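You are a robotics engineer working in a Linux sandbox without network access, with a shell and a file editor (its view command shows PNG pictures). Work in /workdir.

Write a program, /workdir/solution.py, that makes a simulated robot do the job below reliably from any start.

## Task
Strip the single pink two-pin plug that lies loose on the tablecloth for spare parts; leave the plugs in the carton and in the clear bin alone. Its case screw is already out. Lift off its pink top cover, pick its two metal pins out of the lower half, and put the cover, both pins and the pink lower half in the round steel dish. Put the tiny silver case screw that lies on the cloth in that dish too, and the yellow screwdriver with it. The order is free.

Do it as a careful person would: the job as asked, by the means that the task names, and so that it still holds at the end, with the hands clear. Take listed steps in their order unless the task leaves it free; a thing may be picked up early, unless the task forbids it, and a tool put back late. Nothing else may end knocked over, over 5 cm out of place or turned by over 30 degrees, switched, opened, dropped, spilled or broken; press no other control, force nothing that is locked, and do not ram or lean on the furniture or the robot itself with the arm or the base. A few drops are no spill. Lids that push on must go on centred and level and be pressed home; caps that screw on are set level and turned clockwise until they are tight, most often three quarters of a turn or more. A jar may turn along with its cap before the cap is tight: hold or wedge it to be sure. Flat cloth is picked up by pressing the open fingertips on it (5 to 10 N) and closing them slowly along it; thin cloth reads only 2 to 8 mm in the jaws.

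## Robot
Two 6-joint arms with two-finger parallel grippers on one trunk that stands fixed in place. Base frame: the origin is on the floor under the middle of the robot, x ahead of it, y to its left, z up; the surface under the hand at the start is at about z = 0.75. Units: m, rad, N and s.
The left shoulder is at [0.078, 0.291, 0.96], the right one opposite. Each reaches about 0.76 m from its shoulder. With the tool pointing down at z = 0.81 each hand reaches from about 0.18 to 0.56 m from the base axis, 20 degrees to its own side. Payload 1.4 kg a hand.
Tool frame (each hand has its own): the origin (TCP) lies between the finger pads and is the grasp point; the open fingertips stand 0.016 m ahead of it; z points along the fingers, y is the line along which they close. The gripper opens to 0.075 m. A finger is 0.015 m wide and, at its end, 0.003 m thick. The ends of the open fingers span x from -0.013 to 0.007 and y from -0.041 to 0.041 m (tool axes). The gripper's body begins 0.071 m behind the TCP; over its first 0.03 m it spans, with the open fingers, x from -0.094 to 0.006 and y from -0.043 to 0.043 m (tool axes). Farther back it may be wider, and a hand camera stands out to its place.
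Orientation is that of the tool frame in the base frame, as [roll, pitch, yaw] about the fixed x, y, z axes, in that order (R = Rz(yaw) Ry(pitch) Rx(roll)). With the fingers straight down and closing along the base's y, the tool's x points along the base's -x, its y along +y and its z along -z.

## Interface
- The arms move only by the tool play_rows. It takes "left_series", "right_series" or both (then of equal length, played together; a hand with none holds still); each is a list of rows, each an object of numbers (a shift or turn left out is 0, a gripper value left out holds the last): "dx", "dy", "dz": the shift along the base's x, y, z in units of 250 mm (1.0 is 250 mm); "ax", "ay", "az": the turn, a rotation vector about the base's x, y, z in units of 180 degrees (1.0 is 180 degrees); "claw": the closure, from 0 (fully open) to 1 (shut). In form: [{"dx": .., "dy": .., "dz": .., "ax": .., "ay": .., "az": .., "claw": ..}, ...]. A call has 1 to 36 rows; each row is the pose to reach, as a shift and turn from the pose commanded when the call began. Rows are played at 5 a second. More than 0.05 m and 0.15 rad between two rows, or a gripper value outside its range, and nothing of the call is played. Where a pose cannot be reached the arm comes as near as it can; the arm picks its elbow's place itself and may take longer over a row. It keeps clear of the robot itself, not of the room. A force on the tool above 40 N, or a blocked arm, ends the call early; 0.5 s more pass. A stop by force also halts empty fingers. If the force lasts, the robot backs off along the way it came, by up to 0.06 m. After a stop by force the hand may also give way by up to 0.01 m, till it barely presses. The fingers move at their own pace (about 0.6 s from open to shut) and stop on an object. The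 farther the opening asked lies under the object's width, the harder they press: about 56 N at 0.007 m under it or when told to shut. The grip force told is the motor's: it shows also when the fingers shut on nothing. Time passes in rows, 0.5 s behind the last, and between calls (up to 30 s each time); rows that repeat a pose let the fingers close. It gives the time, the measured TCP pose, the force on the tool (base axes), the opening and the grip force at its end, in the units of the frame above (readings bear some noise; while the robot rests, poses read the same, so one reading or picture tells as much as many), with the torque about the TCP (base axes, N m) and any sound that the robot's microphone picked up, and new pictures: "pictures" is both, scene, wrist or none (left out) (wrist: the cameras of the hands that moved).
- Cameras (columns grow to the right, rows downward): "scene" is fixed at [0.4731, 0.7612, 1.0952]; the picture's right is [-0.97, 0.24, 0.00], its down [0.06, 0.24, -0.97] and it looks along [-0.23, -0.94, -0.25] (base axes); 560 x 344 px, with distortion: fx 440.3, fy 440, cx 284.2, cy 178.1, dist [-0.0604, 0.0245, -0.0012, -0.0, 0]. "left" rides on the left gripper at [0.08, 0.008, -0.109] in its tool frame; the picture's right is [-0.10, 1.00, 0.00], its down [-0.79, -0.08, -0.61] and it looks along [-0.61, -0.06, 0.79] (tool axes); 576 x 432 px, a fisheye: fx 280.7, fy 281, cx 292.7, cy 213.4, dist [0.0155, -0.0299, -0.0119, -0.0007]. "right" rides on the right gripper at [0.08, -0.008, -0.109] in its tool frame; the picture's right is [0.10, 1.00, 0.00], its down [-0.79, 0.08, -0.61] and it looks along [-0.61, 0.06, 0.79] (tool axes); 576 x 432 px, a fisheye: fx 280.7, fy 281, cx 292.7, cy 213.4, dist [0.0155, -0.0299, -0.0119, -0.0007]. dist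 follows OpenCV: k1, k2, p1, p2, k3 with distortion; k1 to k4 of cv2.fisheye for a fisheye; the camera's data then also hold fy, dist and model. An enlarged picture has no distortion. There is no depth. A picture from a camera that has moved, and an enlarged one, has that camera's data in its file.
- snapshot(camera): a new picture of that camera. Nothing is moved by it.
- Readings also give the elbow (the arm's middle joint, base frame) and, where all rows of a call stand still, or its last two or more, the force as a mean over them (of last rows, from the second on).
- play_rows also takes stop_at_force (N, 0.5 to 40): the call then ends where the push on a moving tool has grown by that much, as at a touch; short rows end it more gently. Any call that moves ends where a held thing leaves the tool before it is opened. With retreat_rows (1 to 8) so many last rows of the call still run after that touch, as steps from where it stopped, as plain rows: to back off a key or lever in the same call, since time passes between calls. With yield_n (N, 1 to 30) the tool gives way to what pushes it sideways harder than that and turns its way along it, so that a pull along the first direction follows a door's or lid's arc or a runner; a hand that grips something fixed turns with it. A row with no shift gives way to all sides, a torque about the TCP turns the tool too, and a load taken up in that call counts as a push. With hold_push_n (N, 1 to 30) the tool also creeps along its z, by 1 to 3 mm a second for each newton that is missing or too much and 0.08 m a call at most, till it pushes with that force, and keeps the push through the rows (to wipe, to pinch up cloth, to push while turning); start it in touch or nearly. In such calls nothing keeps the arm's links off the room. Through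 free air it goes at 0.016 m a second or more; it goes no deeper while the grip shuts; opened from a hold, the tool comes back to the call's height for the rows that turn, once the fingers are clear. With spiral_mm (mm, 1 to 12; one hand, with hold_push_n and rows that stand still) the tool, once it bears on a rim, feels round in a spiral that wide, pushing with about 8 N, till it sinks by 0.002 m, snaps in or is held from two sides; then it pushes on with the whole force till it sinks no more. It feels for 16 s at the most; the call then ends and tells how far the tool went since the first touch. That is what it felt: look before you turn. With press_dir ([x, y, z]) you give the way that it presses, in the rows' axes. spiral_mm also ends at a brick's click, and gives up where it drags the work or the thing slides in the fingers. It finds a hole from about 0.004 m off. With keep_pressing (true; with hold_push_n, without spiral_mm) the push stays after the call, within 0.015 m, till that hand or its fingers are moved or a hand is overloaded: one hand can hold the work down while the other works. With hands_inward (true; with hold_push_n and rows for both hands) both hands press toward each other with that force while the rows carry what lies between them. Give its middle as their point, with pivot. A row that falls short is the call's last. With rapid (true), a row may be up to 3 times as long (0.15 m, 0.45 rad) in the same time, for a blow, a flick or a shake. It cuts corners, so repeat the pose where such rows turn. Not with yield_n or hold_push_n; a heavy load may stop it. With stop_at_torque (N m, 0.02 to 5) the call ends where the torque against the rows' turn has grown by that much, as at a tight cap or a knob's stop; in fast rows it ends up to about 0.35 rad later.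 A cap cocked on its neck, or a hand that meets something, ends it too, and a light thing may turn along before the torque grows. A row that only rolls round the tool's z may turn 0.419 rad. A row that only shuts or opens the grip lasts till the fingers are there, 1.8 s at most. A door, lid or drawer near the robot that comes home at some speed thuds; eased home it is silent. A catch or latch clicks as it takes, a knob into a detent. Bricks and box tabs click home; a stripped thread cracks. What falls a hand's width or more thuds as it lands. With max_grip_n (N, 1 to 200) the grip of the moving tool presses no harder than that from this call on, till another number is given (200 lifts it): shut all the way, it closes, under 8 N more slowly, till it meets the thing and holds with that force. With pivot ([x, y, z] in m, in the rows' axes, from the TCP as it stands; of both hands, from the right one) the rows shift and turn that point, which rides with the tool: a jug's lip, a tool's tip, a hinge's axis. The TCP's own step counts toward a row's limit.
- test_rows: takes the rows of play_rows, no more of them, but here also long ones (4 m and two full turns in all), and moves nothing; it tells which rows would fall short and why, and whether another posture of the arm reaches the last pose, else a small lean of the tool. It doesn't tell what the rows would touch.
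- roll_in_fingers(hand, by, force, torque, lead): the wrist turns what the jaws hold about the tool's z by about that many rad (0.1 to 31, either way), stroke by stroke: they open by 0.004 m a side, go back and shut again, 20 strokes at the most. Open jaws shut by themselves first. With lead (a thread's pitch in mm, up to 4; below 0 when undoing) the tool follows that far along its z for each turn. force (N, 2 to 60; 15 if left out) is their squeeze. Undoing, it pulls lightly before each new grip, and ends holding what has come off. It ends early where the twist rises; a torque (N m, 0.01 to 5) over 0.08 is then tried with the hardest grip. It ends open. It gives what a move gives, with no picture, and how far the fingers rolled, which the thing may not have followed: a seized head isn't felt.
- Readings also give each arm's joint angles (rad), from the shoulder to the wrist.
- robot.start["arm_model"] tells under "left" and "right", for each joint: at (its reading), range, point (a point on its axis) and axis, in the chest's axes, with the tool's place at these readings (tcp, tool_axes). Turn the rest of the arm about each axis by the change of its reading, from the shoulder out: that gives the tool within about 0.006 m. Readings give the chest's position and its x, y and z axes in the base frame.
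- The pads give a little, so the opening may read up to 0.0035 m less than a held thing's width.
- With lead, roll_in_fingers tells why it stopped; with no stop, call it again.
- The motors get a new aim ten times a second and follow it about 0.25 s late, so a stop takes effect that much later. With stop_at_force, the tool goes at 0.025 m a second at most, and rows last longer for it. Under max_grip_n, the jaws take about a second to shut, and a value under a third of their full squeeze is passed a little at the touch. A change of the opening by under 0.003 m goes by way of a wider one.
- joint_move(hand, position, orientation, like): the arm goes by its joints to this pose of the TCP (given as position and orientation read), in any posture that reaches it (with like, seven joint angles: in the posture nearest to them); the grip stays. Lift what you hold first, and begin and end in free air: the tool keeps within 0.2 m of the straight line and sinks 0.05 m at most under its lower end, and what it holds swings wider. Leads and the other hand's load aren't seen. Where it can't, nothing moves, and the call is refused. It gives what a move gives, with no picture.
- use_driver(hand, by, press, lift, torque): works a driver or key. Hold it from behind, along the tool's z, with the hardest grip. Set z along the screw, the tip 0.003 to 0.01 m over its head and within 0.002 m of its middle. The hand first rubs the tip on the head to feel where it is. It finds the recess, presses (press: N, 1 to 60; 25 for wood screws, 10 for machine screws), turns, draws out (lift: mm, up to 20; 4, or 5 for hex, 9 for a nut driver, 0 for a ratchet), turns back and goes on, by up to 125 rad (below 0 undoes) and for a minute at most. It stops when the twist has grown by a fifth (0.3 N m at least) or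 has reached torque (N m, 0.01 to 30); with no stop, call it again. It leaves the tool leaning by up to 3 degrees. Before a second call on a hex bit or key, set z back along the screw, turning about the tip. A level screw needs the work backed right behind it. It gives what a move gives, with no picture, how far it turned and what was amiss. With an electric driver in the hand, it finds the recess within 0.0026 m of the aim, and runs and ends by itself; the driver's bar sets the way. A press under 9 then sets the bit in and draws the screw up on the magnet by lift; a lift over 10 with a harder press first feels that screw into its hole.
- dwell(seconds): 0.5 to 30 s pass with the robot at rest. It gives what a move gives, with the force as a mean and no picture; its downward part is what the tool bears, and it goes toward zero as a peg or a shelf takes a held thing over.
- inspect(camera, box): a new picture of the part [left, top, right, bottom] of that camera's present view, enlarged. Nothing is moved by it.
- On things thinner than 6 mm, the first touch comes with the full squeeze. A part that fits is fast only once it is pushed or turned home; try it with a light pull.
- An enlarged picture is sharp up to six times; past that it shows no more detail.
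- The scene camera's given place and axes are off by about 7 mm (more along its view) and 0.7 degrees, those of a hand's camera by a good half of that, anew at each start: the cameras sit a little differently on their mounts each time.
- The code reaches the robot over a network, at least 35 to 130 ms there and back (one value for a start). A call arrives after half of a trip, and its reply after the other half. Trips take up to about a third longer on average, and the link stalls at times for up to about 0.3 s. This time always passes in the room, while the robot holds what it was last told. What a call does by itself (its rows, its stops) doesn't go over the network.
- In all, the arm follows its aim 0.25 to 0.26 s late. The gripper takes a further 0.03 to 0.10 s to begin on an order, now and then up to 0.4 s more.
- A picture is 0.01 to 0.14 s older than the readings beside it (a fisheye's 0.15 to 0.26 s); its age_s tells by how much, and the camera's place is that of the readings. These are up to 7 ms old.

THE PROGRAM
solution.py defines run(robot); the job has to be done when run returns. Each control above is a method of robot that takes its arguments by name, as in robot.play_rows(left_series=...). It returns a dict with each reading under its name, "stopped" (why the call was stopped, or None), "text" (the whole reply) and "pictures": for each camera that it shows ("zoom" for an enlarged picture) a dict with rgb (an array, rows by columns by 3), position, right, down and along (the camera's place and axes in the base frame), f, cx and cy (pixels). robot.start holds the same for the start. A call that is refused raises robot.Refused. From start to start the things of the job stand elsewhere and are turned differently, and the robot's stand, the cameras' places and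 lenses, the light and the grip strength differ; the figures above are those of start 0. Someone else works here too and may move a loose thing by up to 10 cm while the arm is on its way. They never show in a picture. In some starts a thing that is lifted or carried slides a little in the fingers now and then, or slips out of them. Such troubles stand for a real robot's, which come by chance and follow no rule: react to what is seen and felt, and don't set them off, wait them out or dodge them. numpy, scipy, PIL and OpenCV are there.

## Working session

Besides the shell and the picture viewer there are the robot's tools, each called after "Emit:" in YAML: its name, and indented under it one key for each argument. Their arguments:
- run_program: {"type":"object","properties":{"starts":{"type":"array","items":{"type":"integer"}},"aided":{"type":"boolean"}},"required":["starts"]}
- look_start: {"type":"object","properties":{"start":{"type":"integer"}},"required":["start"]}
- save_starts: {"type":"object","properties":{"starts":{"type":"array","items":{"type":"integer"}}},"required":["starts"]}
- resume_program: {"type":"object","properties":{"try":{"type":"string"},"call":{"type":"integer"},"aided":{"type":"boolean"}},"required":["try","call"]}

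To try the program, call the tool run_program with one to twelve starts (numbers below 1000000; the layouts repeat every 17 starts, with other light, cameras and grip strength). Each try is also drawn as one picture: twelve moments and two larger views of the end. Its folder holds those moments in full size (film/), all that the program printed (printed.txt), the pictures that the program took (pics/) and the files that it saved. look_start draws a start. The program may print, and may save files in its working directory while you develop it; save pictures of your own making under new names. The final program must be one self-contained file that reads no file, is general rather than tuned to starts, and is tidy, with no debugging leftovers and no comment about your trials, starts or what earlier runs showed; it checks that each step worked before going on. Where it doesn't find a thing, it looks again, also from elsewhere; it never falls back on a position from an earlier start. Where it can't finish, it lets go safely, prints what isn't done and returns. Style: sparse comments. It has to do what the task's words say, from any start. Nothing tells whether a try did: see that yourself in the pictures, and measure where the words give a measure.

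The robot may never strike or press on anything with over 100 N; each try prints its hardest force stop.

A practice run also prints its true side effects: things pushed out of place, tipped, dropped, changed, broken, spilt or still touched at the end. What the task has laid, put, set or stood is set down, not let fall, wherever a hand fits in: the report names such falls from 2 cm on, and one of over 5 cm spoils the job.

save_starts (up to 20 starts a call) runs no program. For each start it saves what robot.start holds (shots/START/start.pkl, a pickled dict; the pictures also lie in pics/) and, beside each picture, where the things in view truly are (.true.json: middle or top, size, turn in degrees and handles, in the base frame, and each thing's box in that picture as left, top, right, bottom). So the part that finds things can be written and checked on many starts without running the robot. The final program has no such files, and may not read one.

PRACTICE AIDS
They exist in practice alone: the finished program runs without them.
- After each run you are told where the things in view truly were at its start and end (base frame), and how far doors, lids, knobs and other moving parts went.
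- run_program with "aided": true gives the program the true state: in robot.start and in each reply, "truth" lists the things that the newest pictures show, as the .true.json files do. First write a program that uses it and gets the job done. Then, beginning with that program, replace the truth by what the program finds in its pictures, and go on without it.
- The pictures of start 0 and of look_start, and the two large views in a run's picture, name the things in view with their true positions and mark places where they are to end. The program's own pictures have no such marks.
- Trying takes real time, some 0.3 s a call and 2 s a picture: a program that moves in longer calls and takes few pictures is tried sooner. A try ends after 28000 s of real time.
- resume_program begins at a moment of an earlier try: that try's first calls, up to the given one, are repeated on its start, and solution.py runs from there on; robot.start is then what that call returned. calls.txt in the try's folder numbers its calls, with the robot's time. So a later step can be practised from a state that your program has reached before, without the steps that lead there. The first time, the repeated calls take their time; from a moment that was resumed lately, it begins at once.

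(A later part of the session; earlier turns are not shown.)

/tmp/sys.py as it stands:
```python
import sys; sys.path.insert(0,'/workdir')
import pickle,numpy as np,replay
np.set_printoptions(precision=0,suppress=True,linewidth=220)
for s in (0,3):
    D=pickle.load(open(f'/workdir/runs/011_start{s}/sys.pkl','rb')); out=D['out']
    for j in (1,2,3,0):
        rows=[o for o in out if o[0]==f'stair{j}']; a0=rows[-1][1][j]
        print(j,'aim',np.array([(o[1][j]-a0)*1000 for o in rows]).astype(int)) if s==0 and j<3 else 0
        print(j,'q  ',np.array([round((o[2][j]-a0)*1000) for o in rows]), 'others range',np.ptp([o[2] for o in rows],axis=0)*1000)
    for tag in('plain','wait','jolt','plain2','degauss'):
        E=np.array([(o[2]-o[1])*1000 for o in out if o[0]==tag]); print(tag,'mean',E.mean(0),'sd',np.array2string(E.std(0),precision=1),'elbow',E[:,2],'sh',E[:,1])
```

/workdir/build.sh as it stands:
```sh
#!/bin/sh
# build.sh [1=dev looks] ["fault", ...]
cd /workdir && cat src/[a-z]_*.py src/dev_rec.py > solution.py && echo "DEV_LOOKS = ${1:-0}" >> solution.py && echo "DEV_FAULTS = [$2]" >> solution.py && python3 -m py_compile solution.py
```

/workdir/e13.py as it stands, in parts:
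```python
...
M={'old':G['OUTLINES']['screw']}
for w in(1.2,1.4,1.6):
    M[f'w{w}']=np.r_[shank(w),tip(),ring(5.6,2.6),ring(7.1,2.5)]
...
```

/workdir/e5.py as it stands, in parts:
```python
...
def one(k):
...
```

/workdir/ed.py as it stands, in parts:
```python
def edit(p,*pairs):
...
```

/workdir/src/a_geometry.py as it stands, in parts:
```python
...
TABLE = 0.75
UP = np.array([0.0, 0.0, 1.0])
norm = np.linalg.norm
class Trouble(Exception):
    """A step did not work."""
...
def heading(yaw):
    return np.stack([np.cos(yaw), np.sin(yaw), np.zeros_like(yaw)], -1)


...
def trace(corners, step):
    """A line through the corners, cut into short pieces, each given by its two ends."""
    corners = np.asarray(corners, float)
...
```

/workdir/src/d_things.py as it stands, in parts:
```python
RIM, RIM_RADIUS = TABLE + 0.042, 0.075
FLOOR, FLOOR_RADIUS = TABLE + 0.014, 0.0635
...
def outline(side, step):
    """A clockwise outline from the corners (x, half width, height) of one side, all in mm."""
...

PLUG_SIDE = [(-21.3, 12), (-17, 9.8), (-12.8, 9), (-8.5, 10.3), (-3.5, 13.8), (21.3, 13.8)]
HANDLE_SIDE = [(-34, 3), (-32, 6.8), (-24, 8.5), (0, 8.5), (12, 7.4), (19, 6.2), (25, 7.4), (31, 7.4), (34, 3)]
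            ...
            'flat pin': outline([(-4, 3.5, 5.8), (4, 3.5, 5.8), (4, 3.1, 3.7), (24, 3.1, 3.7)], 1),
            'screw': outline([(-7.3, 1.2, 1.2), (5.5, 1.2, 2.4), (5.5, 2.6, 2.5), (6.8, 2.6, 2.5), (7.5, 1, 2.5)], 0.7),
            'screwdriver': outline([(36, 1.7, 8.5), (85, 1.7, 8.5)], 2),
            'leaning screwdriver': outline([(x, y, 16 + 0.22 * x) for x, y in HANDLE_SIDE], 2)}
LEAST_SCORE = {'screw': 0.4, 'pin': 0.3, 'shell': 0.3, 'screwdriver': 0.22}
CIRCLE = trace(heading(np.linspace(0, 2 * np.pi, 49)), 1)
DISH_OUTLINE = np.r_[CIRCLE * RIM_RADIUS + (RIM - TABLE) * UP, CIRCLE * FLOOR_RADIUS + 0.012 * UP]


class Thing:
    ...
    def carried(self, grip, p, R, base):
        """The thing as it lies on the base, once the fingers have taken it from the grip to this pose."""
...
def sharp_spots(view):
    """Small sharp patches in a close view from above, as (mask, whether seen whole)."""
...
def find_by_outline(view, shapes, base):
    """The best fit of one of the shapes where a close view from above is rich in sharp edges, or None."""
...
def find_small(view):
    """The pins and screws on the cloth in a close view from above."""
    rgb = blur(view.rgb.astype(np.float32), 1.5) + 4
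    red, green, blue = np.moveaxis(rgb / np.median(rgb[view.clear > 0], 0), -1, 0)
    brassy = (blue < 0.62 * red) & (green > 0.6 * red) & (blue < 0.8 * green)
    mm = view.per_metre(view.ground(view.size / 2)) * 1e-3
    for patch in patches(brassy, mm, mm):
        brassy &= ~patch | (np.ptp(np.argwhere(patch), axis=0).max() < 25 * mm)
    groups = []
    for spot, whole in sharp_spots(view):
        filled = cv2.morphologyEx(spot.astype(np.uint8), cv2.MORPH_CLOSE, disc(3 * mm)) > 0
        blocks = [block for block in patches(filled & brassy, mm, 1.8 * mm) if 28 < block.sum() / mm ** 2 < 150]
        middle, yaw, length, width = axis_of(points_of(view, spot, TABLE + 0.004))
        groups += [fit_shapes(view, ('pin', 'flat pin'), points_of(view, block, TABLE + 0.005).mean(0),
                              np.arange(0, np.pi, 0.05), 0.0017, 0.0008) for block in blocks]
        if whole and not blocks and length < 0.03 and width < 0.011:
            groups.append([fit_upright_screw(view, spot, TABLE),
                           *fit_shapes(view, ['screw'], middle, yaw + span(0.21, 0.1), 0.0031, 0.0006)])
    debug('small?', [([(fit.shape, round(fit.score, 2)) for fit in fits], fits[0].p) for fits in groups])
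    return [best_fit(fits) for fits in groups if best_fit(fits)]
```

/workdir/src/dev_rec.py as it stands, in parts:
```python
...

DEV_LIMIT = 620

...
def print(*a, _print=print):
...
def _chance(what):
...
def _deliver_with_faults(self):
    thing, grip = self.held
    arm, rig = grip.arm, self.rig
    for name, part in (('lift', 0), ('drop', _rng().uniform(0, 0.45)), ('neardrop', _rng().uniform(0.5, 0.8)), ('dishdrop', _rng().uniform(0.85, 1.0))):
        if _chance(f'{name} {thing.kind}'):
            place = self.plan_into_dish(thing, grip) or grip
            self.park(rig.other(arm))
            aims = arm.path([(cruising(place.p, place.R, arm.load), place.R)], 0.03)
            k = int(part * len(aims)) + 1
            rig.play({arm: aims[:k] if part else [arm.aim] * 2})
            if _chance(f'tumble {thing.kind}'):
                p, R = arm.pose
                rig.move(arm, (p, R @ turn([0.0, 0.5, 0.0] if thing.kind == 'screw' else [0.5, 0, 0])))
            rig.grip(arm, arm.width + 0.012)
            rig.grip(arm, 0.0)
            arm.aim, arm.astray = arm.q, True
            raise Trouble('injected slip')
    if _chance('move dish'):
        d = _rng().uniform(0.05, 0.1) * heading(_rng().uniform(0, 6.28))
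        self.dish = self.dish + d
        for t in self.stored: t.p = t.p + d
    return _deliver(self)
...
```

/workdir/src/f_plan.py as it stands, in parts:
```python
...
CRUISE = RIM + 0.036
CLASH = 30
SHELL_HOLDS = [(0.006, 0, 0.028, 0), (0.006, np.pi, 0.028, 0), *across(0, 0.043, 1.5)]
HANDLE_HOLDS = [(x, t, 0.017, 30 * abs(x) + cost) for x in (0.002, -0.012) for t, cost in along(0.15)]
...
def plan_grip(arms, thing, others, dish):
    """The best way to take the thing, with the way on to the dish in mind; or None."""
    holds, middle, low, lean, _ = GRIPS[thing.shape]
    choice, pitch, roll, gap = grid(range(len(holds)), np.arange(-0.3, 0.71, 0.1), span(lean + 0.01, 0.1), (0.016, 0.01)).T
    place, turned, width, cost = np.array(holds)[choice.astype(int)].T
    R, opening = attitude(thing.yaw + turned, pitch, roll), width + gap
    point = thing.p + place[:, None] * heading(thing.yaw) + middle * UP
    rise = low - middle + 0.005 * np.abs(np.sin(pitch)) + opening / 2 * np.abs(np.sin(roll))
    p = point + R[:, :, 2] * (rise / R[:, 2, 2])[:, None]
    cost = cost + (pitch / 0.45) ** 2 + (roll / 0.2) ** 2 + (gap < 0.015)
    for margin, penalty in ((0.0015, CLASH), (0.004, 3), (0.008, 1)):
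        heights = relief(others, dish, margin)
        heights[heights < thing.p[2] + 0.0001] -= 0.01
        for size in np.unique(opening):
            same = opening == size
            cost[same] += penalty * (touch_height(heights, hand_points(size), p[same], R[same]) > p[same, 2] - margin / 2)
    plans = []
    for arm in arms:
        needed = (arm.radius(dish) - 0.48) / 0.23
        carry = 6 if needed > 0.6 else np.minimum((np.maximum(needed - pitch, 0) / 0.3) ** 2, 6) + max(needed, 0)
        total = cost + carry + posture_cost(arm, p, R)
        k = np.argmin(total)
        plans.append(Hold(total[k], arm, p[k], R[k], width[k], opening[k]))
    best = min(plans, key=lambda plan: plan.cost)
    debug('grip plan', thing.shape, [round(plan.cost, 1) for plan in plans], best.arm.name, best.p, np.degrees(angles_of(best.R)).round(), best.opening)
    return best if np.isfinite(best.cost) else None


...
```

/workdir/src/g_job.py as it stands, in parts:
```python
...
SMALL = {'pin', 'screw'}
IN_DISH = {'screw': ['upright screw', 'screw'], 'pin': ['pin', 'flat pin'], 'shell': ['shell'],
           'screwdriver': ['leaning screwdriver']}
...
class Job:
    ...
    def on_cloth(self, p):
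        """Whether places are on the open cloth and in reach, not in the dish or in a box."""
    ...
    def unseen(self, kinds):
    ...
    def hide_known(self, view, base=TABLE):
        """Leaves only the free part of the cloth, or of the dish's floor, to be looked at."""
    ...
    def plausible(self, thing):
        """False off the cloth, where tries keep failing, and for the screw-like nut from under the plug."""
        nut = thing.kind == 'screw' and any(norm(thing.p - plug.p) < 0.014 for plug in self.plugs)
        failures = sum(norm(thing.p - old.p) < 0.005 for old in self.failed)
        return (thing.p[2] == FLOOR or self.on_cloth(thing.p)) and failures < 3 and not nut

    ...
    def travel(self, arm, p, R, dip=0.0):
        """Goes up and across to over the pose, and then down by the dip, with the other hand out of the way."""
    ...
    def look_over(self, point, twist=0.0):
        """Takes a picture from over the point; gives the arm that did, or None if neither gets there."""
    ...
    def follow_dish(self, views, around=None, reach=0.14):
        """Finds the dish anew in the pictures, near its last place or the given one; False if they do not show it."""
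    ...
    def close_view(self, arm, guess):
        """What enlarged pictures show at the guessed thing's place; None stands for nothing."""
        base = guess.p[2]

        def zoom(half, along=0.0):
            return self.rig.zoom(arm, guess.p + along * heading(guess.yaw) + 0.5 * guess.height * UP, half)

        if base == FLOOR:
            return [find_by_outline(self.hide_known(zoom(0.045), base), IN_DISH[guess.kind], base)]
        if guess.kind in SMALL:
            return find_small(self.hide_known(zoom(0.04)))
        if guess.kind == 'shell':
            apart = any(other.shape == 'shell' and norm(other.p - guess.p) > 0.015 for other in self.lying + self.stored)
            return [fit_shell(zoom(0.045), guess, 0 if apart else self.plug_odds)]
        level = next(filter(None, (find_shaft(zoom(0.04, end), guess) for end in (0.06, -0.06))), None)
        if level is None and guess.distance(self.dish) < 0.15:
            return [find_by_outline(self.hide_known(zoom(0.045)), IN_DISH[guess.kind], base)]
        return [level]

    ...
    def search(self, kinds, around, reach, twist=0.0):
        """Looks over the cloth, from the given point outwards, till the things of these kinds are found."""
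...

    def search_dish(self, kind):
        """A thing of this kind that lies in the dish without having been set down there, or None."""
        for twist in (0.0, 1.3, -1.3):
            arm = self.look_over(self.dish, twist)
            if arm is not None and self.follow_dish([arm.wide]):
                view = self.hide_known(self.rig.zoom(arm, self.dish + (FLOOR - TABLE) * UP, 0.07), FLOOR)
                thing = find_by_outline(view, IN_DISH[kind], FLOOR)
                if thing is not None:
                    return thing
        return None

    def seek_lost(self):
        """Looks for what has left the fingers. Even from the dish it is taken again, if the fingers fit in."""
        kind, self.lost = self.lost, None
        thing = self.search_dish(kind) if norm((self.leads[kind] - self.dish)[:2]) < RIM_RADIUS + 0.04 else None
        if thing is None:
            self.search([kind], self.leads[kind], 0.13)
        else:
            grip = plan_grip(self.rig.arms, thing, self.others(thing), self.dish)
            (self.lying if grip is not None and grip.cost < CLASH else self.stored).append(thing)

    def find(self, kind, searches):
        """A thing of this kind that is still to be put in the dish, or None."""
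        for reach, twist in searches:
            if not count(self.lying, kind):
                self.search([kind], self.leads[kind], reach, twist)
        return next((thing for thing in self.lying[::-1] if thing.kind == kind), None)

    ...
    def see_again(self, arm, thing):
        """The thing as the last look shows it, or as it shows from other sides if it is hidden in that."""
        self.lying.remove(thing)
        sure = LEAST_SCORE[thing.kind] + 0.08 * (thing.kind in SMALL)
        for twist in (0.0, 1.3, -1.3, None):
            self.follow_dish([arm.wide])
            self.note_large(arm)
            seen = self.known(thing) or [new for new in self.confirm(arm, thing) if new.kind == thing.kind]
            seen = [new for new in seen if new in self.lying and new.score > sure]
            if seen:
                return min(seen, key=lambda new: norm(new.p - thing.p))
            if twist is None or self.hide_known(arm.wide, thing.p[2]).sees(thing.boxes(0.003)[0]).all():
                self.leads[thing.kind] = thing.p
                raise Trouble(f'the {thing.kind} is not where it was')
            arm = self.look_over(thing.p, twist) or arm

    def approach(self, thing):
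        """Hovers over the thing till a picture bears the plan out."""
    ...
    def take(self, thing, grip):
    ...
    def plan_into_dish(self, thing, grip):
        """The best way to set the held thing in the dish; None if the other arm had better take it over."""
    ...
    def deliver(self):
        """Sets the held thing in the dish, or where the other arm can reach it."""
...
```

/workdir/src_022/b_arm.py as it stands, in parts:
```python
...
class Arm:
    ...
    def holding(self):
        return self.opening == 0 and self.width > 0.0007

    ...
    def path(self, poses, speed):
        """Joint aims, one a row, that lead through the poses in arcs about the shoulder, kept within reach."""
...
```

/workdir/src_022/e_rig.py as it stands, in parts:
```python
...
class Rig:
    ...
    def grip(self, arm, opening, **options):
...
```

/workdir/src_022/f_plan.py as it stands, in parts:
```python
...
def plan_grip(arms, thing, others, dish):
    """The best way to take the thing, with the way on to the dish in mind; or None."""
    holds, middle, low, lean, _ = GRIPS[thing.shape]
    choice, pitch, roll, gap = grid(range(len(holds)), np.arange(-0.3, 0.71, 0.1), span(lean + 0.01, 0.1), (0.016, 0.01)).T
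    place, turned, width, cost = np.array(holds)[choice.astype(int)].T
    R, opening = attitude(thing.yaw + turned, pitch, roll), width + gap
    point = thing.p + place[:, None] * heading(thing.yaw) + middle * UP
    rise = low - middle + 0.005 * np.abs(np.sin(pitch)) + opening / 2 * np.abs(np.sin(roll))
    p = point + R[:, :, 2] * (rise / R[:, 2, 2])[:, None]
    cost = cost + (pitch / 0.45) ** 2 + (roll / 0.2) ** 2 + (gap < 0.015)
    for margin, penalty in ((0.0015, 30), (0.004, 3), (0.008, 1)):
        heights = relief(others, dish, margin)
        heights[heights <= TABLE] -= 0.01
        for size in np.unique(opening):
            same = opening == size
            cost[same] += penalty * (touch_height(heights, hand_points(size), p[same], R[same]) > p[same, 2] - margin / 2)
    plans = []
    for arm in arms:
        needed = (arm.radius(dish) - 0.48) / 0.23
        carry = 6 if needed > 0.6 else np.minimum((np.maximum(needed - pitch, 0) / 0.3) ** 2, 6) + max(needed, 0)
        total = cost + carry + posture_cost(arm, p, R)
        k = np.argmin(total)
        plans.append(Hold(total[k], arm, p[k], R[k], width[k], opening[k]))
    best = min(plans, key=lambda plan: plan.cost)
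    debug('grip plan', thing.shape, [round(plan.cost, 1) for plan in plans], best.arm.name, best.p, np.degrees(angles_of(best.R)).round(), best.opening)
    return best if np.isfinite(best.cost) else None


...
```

View /tmp/pv.png

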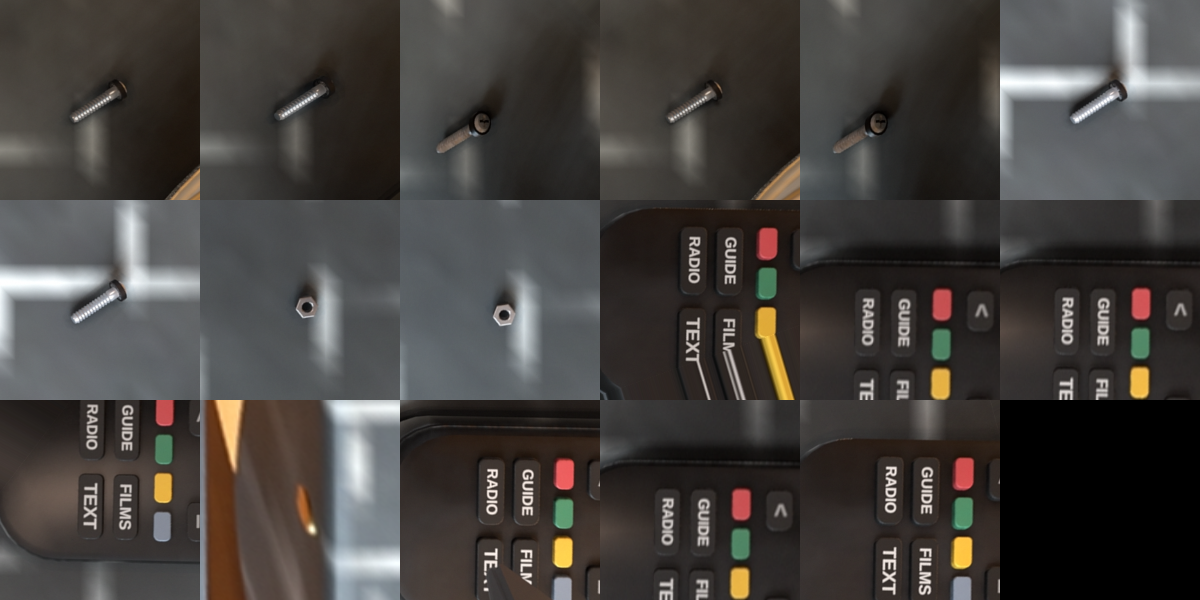

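```bash
cd /workdir && python3 e5.py x 2>&1 | tail -4 | cut -c1-200; cat > /tmp/e.py <<'E'
import sys; sys.path.insert(0,'/workdir')
from ed import edit
edit('b_arm.py',("self.width > 0.0007","self.width > 0.0013"))
edit('d_things.py',
("CIRCLE = trace(heading(np.linspace(0, 2 * np.pi, 49)), 1)\n",""),
("PLUG_SIDE = ","CIRCLE = trace(heading(np.linspace(0, 2 * np.pi, 49)), 1)\nARCH = np.roll(trace(heading(np.linspace(0, np.pi, 9)), 1), 1, -1)\nPLUG_SIDE = "),
(("            'screw': outline(","            'screwdriver': outline("),
"""            'screw': np.r_[trace(np.array([(5.3, -1.4, 2.4), (-7.4, -1.4, 1.4), (-7.4, 1.4, 1.4), (5.3, 1.4, 2.4)]) * 1e-3, 7e-4),
                           0.0026 * ARCH + (0.0056, 0, 0.0026), 0.0025 * ARCH + (0.0071, 0, 0.0026)],
"""),
("""    groups = []
    for spot, whole in sharp_spots(view):
""","""    spots, groups = sharp_spots(view), []
    middles = np.array([np.argwhere(spot).mean(0) for spot, _ in spots])
    for (spot, whole), at in zip(spots, middles):
        crowded = (norm(middles - at, axis=1) < 20 * mm).sum() > 3
        if crowded:
            continue
"""),
)
edit('f_plan.py',("heights[heights < thing.p[2] + 0.0001] -= 0.01","heights[heights <= TABLE] -= 0.01"),("(0.0015, CLASH)","(0.0015, 30)"),("CLASH = 30\n",""))
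edit('g_job.py',
("        return (thing.p[2] == FLOOR or self.on_cloth(thing.p)) and","        return self.on_cloth(thing.p) and"),
("""        base = guess.p[2]

""",""),
("""        if base == FLOOR:
            return [find_by_outline(self.hide_known(zoom(0.045), base), IN_DISH[guess.kind], base)]
""",""),
("IN_DISH[guess.kind], base)]","['leaning screwdriver'], TABLE)]"),
("self.hide_known(arm.wide, thing.p[2]).sees","self.hide_known(arm.wide).sees"),
("0.08 * (thing.kind in SMALL)","0.04 * (thing.kind in SMALL)"),
(("    def search_dish(self, kind):","    def find(self"),
'''    def search_dish(self, kind):
        """Looks in the dish for a thing of this kind that was not set down there; True if there is one."""
        for twist in (0.0, 1.3, -1.3):
            arm = self.look_over(self.dish, twist)
            if arm is not None and self.follow_dish([arm.wide]):
                view = self.hide_known(self.rig.zoom(arm, self.dish + (FLOOR - TABLE) * UP, 0.07), FLOOR)
                thing = find_by_outline(view, IN_DISH[kind], FLOOR)
                if thing is not None:
                    print(f'the {kind} was found in the dish')
                    self.stored.append(thing)
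                    return True
        return False

    def seek_lost(self):
        """Looks for a thing that has got away from the fingers."""
        kind, self.lost = self.lost, None
        if norm((self.leads[kind] - self.dish)[:2]) > RIM_RADIUS + 0.04 or not self.search_dish(kind):
            self.search([kind], self.leads[kind], 0.13)

'''),
("""                if thing is None:
                    self.stored += filter(None, [self.search_dish(kind)] if self.unseen([kind]) else [])
                    return
                self.take(*self.approach(thing))
                self.deliver()
""","""                if thing is not None:
                    self.take(*self.approach(thing))
                    self.deliver()
                elif not self.unseen([kind]) or not self.search_dish(kind):
                    return
"""),
)
edit('dev_rec.py',
("""    if _chance('move dish'):""","""    if thing.kind == 'screwdriver' and self.plan_into_dish(thing, grip) and _chance('rimdrop screwdriver'):
        place = self.plan_into_dish(thing, grip); left = thing.carried(grip, place.p, place.R, FLOOR)
        self.travel(arm, place.p + (self.dish - 0.125 * heading(left.yaw) - left.p) * [1, 1, 0], place.R, dip=0.015)
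        rig.grip(arm, arm.width + 0.012); rig.grip(arm, 0.0)
        raise Trouble('injected rim slip')
    if _chance('move dish'):"""))
E
python3 /tmp/e.py && ./build.sh && python3 e5.py x 2>&1 | tail -4 | cut -c1-200; sed -i 's/^for w in(1.2,1.4,1.6):/for w in():/' e13.py; python3 e13.py
```

```text
ok pin 47 [[0.33, 0.41, 0.48, 0.6, 0.69], [-2.41, -1.53, 0.18, 1.74, 2.84], [-4.02, -1.6, 0.38, 2.34, 3.16], [0.0, 0.0, 0.0, 0.0, 0.0], [-5.44, -3.88, 0.1, 2.19, 5.93]]
ok upright screw 15 [[0.53, 0.59, 0.7, 0.73, 0.73], [-1.31, -1.27, 0.03, 1.47, 1.64], [-2.58, -0.76, 0.35, 1.23, 2.05], [0.0, 0.0, 0.0, 0.0, 0.0], [-118.08, -98.42, -36.34, 96.89, 174.24]]
ok pin 47 [[0.33, 0.41, 0.48, 0.6, 0.69], [-2.41, -1.53, 0.18, 1.74, 2.84], [-4.02, -1.6, 0.38, 2.34, 3.16], [0.0, 0.0, 0.0, 0.0, 0.0], [-5.44, -3.88, 0.1, 2.19, 5.93]]
ok upright screw 15 [[0.53, 0.59, 0.7, 0.73, 0.73], [-1.31, -1.27, 0.03, 1.47, 1.64], [-2.58, -0.76, 0.35, 1.23, 2.05], [0.0, 0.0, 0.0, 0.0, 0.0], [-118.08, -98.42, -36.34, 96.89, 174.24]]
old 0.48 0.48 0.48 0.47 0.45 0.55 0.51 | 0.11 0.1 0.32 0.19 0.24 0 0.38 0 0.2 0.25 |
```

```bash
cd /workdir && sed -i 's/^DEV_LIMIT = 620/DEV_LIMIT = 520/' src/dev_rec.py && ./build.sh 0 "'move screw|move dish','drop pin+tumble pin','lift shell|move shell','rimdrop screwdriver'"
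```

```text
(no output)
```

Emit:
run_program:
  starts: [1712,2410,3414,4503]
  aided: true

```text
start 1712: the program ran to its end; ended at 666 s after 379 calls; force stops 0; side effects: yellow screwdriver was let fall 3 cm into its place; picture: runs/025_start1712/film.png
truly, at the start (base frame, m): plug cover middle [0.494, 0.05, 0.762], turned -90.0 degrees; parts dish top [0.428, -0.091, 0.764], turned 1.0 degrees; plug pin middle [0.563, 0.091, 0.754], turned -121.0 degrees; plug pin middle [0.401, 0.1, 0.754], turned 4.0 degrees; upper-row plug middle [0.494, 0.05, 0.754], turned -90.0 degrees; yellow screwdriver middle [0.568, 0.201, 0.759], turned -129.0 degrees; steel parts dish middle [0.428, -0.091, 0.771], turned 1.0 degrees
truly, at the end (base frame, m): plug cover middle [0.412, -0.062, 0.768], turned 131.0 degrees; parts dish top [0.428, -0.091, 0.764], turned 1.0 degrees; plug pin middle [0.413, -0.123, 0.766], turned 144.0 degrees; plug pin middle [0.396, -0.098, 0.766], turned -84.0 degrees; upper-row plug middle [0.452, -0.113, 0.768], turned -135.0 degrees; case screw middle [0.42, -0.104, 0.766], turned -35.0 degrees; yellow screwdriver middle [0.4, -0.103, 0.785], turned -149.0 degrees; terminal screw middle [0.398, -0.088, 0.767], turned to 0.0 degrees (shut 720.0, open 0.0); steel parts dish middle [0.428, -0.091, 0.771], turned 1.0 degrees
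truly, parts that move: terminal screw turns from 720 (shut) to 0 (open) degrees: 0 at the start, 0 to 0 on the way, 0 at the end; terminal screw turns from 720 (shut) to 0 (open) degrees: 0 at the start, 0 to 0 on the way, 0 at the end; terminal screw turns from 720 (shut) to 0 (open) degrees: 0 at the start, 0 to 0 on the way, 0 at the end; carton lock tab turns from 0 (shut) to 120 (open) degrees: 165 at the start, 165 to 165 on the way, 165 at the end; wide carton flap turns from 0 (shut) to 120 (open) degrees: 214 at the start, 214 to 214 on the way, 214 at the end; previous channel key slides from 0 (shut) to 1 (open) mm: -0 at the start, -0 to -0 on the way, -0 at the end; next channel key slides from 0 (shut) to 1 (open) mm: -0 at the start, -0 to -0 on the way, -0 at the end; volume down key slides from 0 (shut) to 1 (open) mm: -0 at the start, -0 to -0 on the way, -0 at the end
[c131] injected slip
[c223] the shell is not where it was
[c314] injected rim slip
[c347] the screwdriver is not where it was
[c379] Everything is in the dish.

start 2410: the program ran to its end; ended at 854 s after 520 calls; force stops 0; side effects: boxed plug cover was dropped, not set down; boxed plug pin b was dropped, not set down; plug cover was let fall 6 cm into its place; plug pin was let fall 6 cm into its place; picture: runs/025_start2410/film.png
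truly, at the start (base frame, m): plug cover middle [0.417, 0.0, 0.762], turned -90.0 degrees; parts dish top [0.425, -0.127, 0.764], turned 96.0 degrees; plug pin middle [0.327, 0.084, 0.754], turned 112.0 degrees; plug pin middle [0.314, -0.036, 0.754], turned 161.0 degrees; upper-row plug middle [0.417, 0.0, 0.754], turned -90.0 degrees; yellow screwdriver middle [0.462, 0.105, 0.759], turned 145.0 degrees; steel parts dish middle [0.425, -0.127, 0.771], turned 96.0 degrees
truly, at the end (base frame, m): plug cover middle [0.414, -0.003, 0.762], turned -88.0 degrees; parts dish top [0.424, -0.126, 0.764], turned 95.0 degrees; plug pin middle [0.436, -0.101, 0.768], turned 110.0 degrees; plug pin middle [0.372, -0.07, 0.752], turned -163.0 degrees; upper-row plug middle [0.417, -0.001, 0.754], turned -90.0 degrees; case screw middle [0.428, -0.124, 0.771], turned -34.0 degrees; yellow screwdriver middle [0.462, 0.105, 0.759], turned 145.0 degrees; terminal screw middle [0.446, -0.098, 0.772], turned to 0.0 degrees (shut 720.0, open 0.0); steel parts dish middle [0.424, -0.126, 0.771], turned 95.0 degrees; stripped lead end middle [0.707, -0.004, 0.753], turned -75.0 degrees; red wire middle [0.72, -0.023, 0.753], turned to -0.0 degrees (shut -90.0, open 90.0); white wire middle [0.727, -0.016, 0.753], turned to -0.0 degrees (shut -90.0, open 90.0); socket box middle [0.75, -0.192, 0.769], turned -62.0 degrees; remote control middle [0.629, 0.47, 0.761], turned -92.0 degrees
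truly, parts that move: volume down key slides from 0 (shut) to 1 (open) mm: -0 at the start, -0 to -0 on the way, -0 at the end; terminal screw turns from 720 (shut) to 0 (open) degrees: 0 at the start, 0 to 0 on the way, 0 at the end; carton lock tab turns from 0 (shut) to 120 (open) degrees: 165 at the start, 165 to 165 on the way, 165 at the end; wide carton flap turns from 0 (shut) to 120 (open) degrees: 214 at the start, 214 to 214 on the way, 214 at the end; previous channel key slides from 0 (shut) to 1 (open) mm: -0 at the start, -0 to -0 on the way, -0 at the end; next channel key slides from 0 (shut) to 1 (open) mm: -0 at the start, -0 to -0 on the way, -0 at the end; volume up key slides from 0 (shut) to 1 (open) mm: -0 at the start, -0 to -0 on the way, -0 at the end; remote power key slides from 0 (shut) to 1 (open) mm: -0 at the start, -0 to -0 on the way, -0 at the end
[c143] injected slip
[c176] the fingers do not get to the pin
[c300] the pin is not where it was
[c510] injected slip
[c520] 9].mean(0) + cells[0]) / 2, twist), near < 0.03
                ~~~~~~~~~~~~~~^^^^^^^^^^^^^^^^^^^^^^^^^^^^^^^^^^^^^^^^^^^^^^^^^^^^
  File "solution.py

start 3414: the program ran to its end; ended at 530 s after 313 calls; force stops 0; side effects: yellow screwdriver was let fall 3 cm into its place; picture: runs/025_start3414/film.png
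truly, at the start (base frame, m): plug cover middle [0.409, 0.0, 0.762], turned -90.0 degrees; parts dish top [0.425, -0.273, 0.764], turned 91.0 degrees; plug pin middle [0.484, 0.005, 0.754], turned 139.0 degrees; plug pin middle [0.302, -0.095, 0.754], turned -174.0 degrees; upper-row plug middle [0.409, 0.0, 0.754], turned -90.0 degrees; yellow screwdriver middle [0.359, 0.202, 0.759], turned -123.0 degrees; steel parts dish middle [0.425, -0.273, 0.771], turned 91.0 degrees; socket box middle [0.7, -0.192, 0.769], turned -62.0 degrees
truly, at the end (base frame, m): plug cover middle [0.447, -0.298, 0.768], turned -62.0 degrees; parts dish top [0.425, -0.273, 0.764], turned 91.0 degrees; plug pin middle [0.39, -0.272, 0.768], turned 140.0 degrees; plug pin middle [0.404, -0.293, 0.768], turned 51.0 degrees; upper-row plug middle [0.423, -0.242, 0.768], turned -67.0 degrees; case screw middle [0.411, -0.278, 0.766], turned 109.0 degrees; yellow screwdriver middle [0.403, -0.283, 0.785], turned -153.0 degrees; terminal screw middle [0.411, -0.299, 0.772], turned to 0.0 degrees (shut 720.0, open 0.0); terminal screw middle [0.397, -0.264, 0.772], turned to 0.0 degrees (shut 720.0, open 0.0); steel parts dish middle [0.425, -0.273, 0.771], turned 91.0 degrees; remote control middle [0.579, 0.47, 0.761], turned -92.0 degrees
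truly, parts that move: terminal screw turns from 720 (shut) to 0 (open) degrees: 0 at the start, 0 to 0 on the way, 0 at the end; wide carton flap turns from 0 (shut) to 120 (open) degrees: 214 at the start, 214 to 214 on the way, 214 at the end; carton lock tab turns from 0 (shut) to 120 (open) degrees: 165 at the start, 165 to 165 on the way, 165 at the end; previous channel key slides from 0 (shut) to 1 (open) mm: -0 at the start, -0 to -0 on the way, -0 at the end; next channel key slides from 0 (shut) to 1 (open) mm: -0 at the start, -0 to -0 on the way, -0 at the end; volume down key slides from 0 (shut) to 1 (open) mm: -0 at the start, -0 to -0 on the way, -0 at the end; volume up key slides from 0 (shut) to 1 (open) mm: -0 at the start, -0 to -0 on the way, -0 at the end; red wire turns from -90 (shut) to 90 (open) degrees: -0 at the start, -0 to -0 on the way, -0 at the end
[c109] injected slip
[c186] the shell is not where it was
[c273] injected rim slip
[c313] Everything is in the dish.

start 4503: the program ran to its end; ended at 612 s after 358 calls; force stops 0; side effects: none; picture: runs/025_start4503/film.png
truly, at the start (base frame, m): plug cover middle [0.449, -0.04, 0.762], turned -90.0 degrees; parts dish top [0.418, -0.382, 0.764], turned -22.0 degrees; plug pin middle [0.384, 0.072, 0.754], turned 127.0 degrees; plug pin middle [0.453, -0.082, 0.754], turned 91.0 degrees; upper-row plug middle [0.449, -0.04, 0.754], turned -90.0 degrees; yellow screwdriver middle [0.446, 0.121, 0.759], turned 83.0 degrees; steel parts dish middle [0.418, -0.382, 0.771], turned -22.0 degrees; remote control middle [0.579, 0.47, 0.761], turned -92.0 degrees; socket box middle [0.7, -0.192, 0.769], turned -62.0 degrees
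truly, at the end (base frame, m): plug cover middle [0.436, -0.352, 0.768], turned -141.0 degrees; parts dish top [0.418, -0.382, 0.764], turned -22.0 degrees; plug pin middle [0.452, -0.396, 0.766], turned -69.0 degrees; plug pin middle [0.427, -0.406, 0.766], turned 174.0 degrees; upper-row plug middle [0.388, -0.4, 0.769], turned -142.0 degrees; case screw middle [0.426, -0.393, 0.766], turned 29.0 degrees; yellow screwdriver middle [0.423, -0.399, 0.784], turned -59.0 degrees; steel parts dish middle [0.418, -0.382, 0.771], turned -22.0 degrees; terminal screw middle [0.452, -0.385, 0.767], turned to 3.0 degrees (shut 720.0, open 0.0); remote control middle [0.579, 0.47, 0.761], turned -92.0 degrees
truly, parts that move: terminal screw turns from 720 (shut) to 0 (open) degrees: 0 at the start, 0 to 3 on the way, 3 at the end; wide carton flap turns from 0 (shut) to 120 (open) degrees: 214 at the start, 214 to 214 on the way, 214 at the end; carton lock tab turns from 0 (shut) to 120 (open) degrees: 165 at the start, 165 to 165 on the way, 165 at the end; previous channel key slides from 0 (shut) to 1 (open) mm: -0 at the start, -0 to -0 on the way, -0 at the end; next channel key slides from 0 (shut) to 1 (open) mm: -0 at the start, -0 to -0 on the way, -0 at the end; volume down key slides from 0 (shut) to 1 (open) mm: -0 at the start, -0 to -0 on the way, -0 at the end; volume up key slides from 0 (shut) to 1 (open) mm: -0 at the start, -0 to -0 on the way, -0 at the end; terminal screw turns from 720 (shut) to 0 (open) degrees: 0 at the start, 0 to 0 on the way, 0 at the end
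[c106] injected slip
[c191] the shell is not where it was
[c287] injected rim slip
[c358] Everything is in the dish.
```

```bash
cd /workdir && for r in runs/025_*; do echo $r; grep "INJECT\|PRINT\|outline\|noted screw \|noted flat\|noted lean\|cpu" $r/debug.txt | cut -c1-130; done
```

```text
runs/025_start1712
[c74 p39] INJECT move dish
[c127 p46] INJECT drop pin
[c128 p46] INJECT tumble pin
[c131 p46] PRINT injected slip
[c138 p48] outline [('pin', 0.17, array([ 0.48 , -0.081,  0.764])), ('flat pin', 0.15, array([ 0.478, -0.076,  0.764]))]
[c142 p50] outline [('pin', 0.19, array([ 0.405, -0.105,  0.764])), ('flat pin', 0.17, array([ 0.406, -0.111,  0.764]))]
[c146 p52] outline []
[c151 p55] noted flat pin [ 0.414 -0.003  0.75 ] 176 0.4
[c155 p57] noted flat pin [ 0.414 -0.003  0.75 ] 175 0.43
[c218 p67] INJECT move shell
[c223 p70] PRINT the shell is not where it was
[c311 p87] INJECT rimdrop screwdriver
[c314 p87] PRINT injected rim slip
[c328 p94] outline []
[c334 p98] outline []
[c340 p102] outline [('leaning screwdriver', 0.05, array([ 0.48 , -0.027,  0.75 ]))]
[c347 p106] outline [('leaning screwdriver', 0.14, array([ 0.48 , -0.006,  0.75 ]))]
[c347 p106] PRINT the screwdriver is not where it was
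[c379 p112] PRINT Everything is in the dish.
[c379 p112] cpu 210
runs/025_start2410
[c103 p57] INJECT move dish
[c139 p64] INJECT drop pin
[c140 p64] INJECT tumble pin
[c143 p64] PRINT injected slip
[c150 p66] outline [('pin', 0.15, array([ 0.482, -0.141,  0.764])), ('flat pin', 0.13, array([ 0.482, -0.139,  0.764]))]
[c154 p68] outline [('pin', 0.12, array([ 0.482, -0.123,  0.764])), ('flat pin', 0.12, array([ 0.481, -0.122,  0.764]))]
[c158 p70] outline []
[c176 p76] PRINT the fingers do not get to the pin
[c182 p78] outline [('pin', 0.18, array([ 0.48 , -0.124,  0.764])), ('flat pin', 0.14, array([ 0.479, -0.123,  0.764]))]
[c186 p80] outline [('pin', 0.15, array([ 0.483, -0.124,  0.764])), ('flat pin', 0.13, array([ 0.481, -0.123,  0.764]))]
[c190 p82] outline []
[c300 p130] PRINT the pin is not where it was
[c474 p230] outline [('pin', 0.14, array([ 0.481, -0.143,  0.764])), ('flat pin', 0.12, array([ 0.479, -0.121,  0.764]))]
[c478 p232] outline [('pin', 0.14, array([ 0.48 , -0.12 ,  0.764])), ('flat pin', 0.14, array([ 0.407, -0.148,  0.764]))]
[c482 p234] outline []
[c507 p238] INJECT lift shell
[c510 p238] PRINT injected slip
[c520 p240] PRINT 9].mean(0) + cells[0]) / 2, twist), near < 0.03
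[c520 p240] cpu 311
runs/025_start3414
[c69 p33] INJECT move dish
[c105 p40] INJECT drop pin
[c106 p40] INJECT tumble pin
[c109 p40] PRINT injected slip
[c181 p55] INJECT move shell
[c186 p58] PRINT the shell is not where it was
[c270 p75] INJECT rimdrop screwdriver
[c273 p75] PRINT injected rim slip
[c313 p83] PRINT Everything is in the dish.
[c313 p83] cpu 184
runs/025_start4503
[c67 p35] INJECT move dish
[c102 p42] INJECT drop pin
[c103 p42] INJECT tumble pin
[c106 p42] PRINT injected slip
[c118 p49] noted flat pin [ 0.466 -0.09   0.75 ] 170 0.34
[c187 p63] INJECT move shell
[c191 p65] PRINT the shell is not where it was
[c284 p83] INJECT rimdrop screwdriver
[c287 p83] PRINT injected rim slip
[c358 p103] PRINT Everything is in the dish.
[c358 p103] cpu 204
```

```bash
cd /workdir && grep -v "small? \[\]\|look over\|look right\|look left" runs/025_start2410/debug.txt | awk -F'[c ]' '$2>=143 && $2<300' | cut -c1-190 | grep -v outline | head -40; for r in 1712 3414 4503; do echo $r; sed -n '/injected rim/,$p' runs/025_start$r/debug.txt | grep "plan\|closed\|letting\|noted\|shaft\|settled" | cut -c1-150 | tail -14; done; python3 pv.py 025_start2410 4 330 163-168 181 >/dev/null; cp /tmp/pv.png /tmp/a.png; python3 pv.py 025_start1712 4 330 320-328 >/dev/null; python3 -c "
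import cv2,numpy as np
cv2.imwrite('/tmp/pv.png',np.vstack([cv2.imread('/tmp/a.png'),cv2.imread('/tmp/pv.png')]))"
```

```text
[c143 p64] PRINT injected slip
[c146 p64] regained [-0.2  0.2  0.2]
[c149 p65] dish 0.54 [ 0.425 -0.139]
[c153 p67] dish 0.58 [ 0.425 -0.139]
[c157 p69] dish 0.54 [ 0.424 -0.139]
[c163 p73] small? [([('pin', 0.48), ('flat pin', 0.41)], array([ 0.382, -0.076,  0.75 ]))]
[c163 p73] noted pin [ 0.382 -0.076  0.75 ] 196 0.48
[c163 p73] grip plan pin [35.2, 34.0] right [ 0.382 -0.076  0.752] [16. -0.  0.] 0.022
[c166 p74] dish 0.52 [ 0.424 -0.139]
[c167 p75] small? [([('pin', 0.46), ('flat pin', 0.4)], array([ 0.382, -0.076,  0.75 ]))]
[c167 p75] noted pin [ 0.382 -0.076  0.75 ] 197 0.46
[c167 p75] seen pin [0.11  0.018 0.   ] 0
[c167 p75] grip plan pin [35.2, 34.0] right [ 0.382 -0.076  0.752] [17. -0.  0.] 0.022
[c174 p76] settling [ 5.251 -1.423 11.653] [-5.032  1.29  -9.709]
[c175 p76] settled 1 [ 5.184 -1.025 11.347] [ -8.083   1.743 -13.409] [2.4 0.2 5.6]
[c176 p76] PRINT the fingers do not get to the pin
[c178 p76] regained [-0.1  0.   0.5]
[c181 p77] dish 0.54 [ 0.424 -0.137]
[c185 p79] dish 0.58 [ 0.424 -0.138]
[c189 p81] dish 0.55 [ 0.424 -0.138]
[c195 p85] small? [([('pin', 0.44), ('flat pin', 0.42)], array([ 0.382, -0.076,  0.75 ]))]
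[c214 p96] small? [([('upright screw', 0.1), ('screw', 0.06)], array([ 0.196, -0.119,  0.75 ]))]
[c215 p97] small? [([('upright screw', 0.09), ('screw', 0.12)], array([ 0.196, -0.119,  0.75 ]))]
[c216 p98] small? [([('upright screw', 0.17), ('screw', 0.11)], array([ 0.207, -0.162,  0.75 ])), ([('upright screw', 0.17), ('screw', 0.2)], array([ 0.215, -0.187,  0.75 ]))]
[c225 p101] grip plan pin [1.2, 0.1] right [0.341 0.081 0.752] [26.  6.  0.] 0.022
[c228 p102] dish 0.26 [ 0.423 -0.137]
[c229 p103] small? [([('pin', 0.67), ('flat pin', 0.2)], array([0.342, 0.079, 0.75 ]))]
[c229 p103] noted pin [0.342 0.079 0.75 ] 201 0.67
[c229 p103] seen pin [ 1.468 -1.824  0.   ] -5
[c229 p103] grip plan pin [1.1, 0.1] right [0.342 0.079 0.752] [21.  6. -0.] 0.022
[c237 p104] settling [-0.291  1.35   5.692] [ 0.352 -1.24  -3.736]
[c244 p104] settled 7 [0.215 0.041 0.326] [ 0.91  -1.622 -2.713] [-2.4 -5.2  1.1]
[c246 p104] closed 5.4 off [-1.093 -0.065 -1.065] [0.37 0.63 0.  ]
[c248 p104] lifted 5.4
[c248 p104] release plan (0.1, array([0.023, 0.028, 0.766]), array([18.,  6.,  1.]), 'fall', 0.2)
[c251 p105] dish 0.46 [ 0.423 -0.137]
[c253 p105] settling [3.381 1.366 9.387] [-3.192 -1.402 -6.447]
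[c255 p105] settled 2 [ 0.013 -0.31   0.745] [-2.609 -0.934 -4.818] [0.3 0.1 0.9]
[c256 p105] letting go 5.4 [-2.2 -2.   0.4]
[c261 p106] dish 0.52 [ 0.423 -0.138]
1712
[c338 p100] shaft 0.0
[c339 p101] shaft 0.0
[c345 p104] shaft 0.0
[c346 p105] shaft 0.03
[c348 p106] grip plan screwdriver [0.9, 0.7] right [0.503 0.011 0.753] [15. 17.  0.] 0.033
[c352 p108] shaft 0.45
[c352 p108] noted screwdriver [0.506 0.007 0.75 ] -152 1.0
[c352 p108] grip plan screwdriver [1.0, 0.5] right [0.506 0.007 0.753] [28. 17.  0.] 0.033
[c359 p109] settled 2 [-0.403  0.35  -0.376] [-0.288 -3.143 -5.354] [4.4 3.8 1.3]
[c361 p109] closed 16.1 off [-1.326  0.456  0.43 ] [-4.96 -3.44 -0.01]
[c363 p109] release plan (4.1, array([0.017, 0.013, 0.777]), array([40.,  2.,  0.]), 'fall', 8.3)
[c363 p109] release plan (4.1, array([0.017, 0.013, 0.777]), array([40.,  2.,  0.]), 'fall', 8.3)
[c370 p110] settled 2 [-0.573 -0.206  1.061] [-0.258 -2.381 -4.288] [-0.7  0.5  1.3]
[c371 p110] letting go 16.1 [ 0.6 -0.8  0.4]
3414
[c279 p77] shaft 0.38
[c279 p77] noted screwdriver [ 0.538 -0.227  0.75 ] -157 1.0
[c279 p77] grip plan screwdriver [inf, 0.1] right [ 0.537 -0.227  0.752] [23.  6.  0.] 0.033
[c283 p79] shaft 0.37
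[c283 p79] noted screwdriver [ 0.538 -0.224  0.75 ] -162 1.0
[c283 p79] grip plan screwdriver [inf, 0.1] right [ 0.537 -0.225  0.752] [18.  6.  0.] 0.033
[c292 p80] settled 4 [-0.454  0.465 -0.547] [-1.286 -3.506 -6.012] [0.4 0.5 1.3]
[c294 p80] closed 15.4 off [-0.449  1.353 -0.255] [-1.79 -0.19 -0.2 ]
[c296 p80] release plan (4.5, array([0.019, 0.01 , 0.776]), array([26., -7.,  0.]), 'fall', 8.4)
[c296 p80] release plan (4.5, array([0.019, 0.01 , 0.776]), array([26., -7.,  0.]), 'fall', 8.4)
[c304 p81] settled 3 [-0.762  0.135 -0.383] [-1.809 -3.249 -4.014] [1.7 1.  0.7]
[c305 p81] letting go 15.4 [-1.9 -0.1  0. ]
4503
[c325 p96] shaft 0.04
[c326 p97] shaft 0.56
[c326 p97] noted screwdriver [ 0.339 -0.287  0.75 ] 318 1.0
[c326 p97] grip plan screwdriver [9.5, 0.2] right [ 0.34  -0.288  0.752] [-42.  -0.   0.] 0.033
[c330 p99] shaft 0.58
[c330 p99] noted screwdriver [ 0.339 -0.287  0.75 ] 315 1.0
[c330 p99] grip plan screwdriver [9.2, 0.2] right [ 0.34  -0.289  0.752] [-45.  -0.   0.] 0.033
[c338 p100] settled 3 [-0.728 -0.014 -0.486] [-2.365  0.654 -2.553] [ 1.3 -0.3  2.4]
[c340 p100] closed 14.9 off [-0.826 -0.046 -0.474] [-1.67  0.09  0.27]
[c342 p100] release plan (4.2, array([-0.015,  0.016,  0.775]), array([-50.,  15.,   2.]), 'fall', 8.2)
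[c342 p100] release plan (4.2, array([-0.015,  0.016,  0.775]), array([-50.,  15.,   2.]), 'fall', 8.2)
[c350 p101] settled 3 [ 0.177 -0.338  0.729] [-2.284 -0.425 -3.878] [-0.2  0.9  1.4]
[c351 p101] letting go 14.9 [0.1 0.3 0.3]
```

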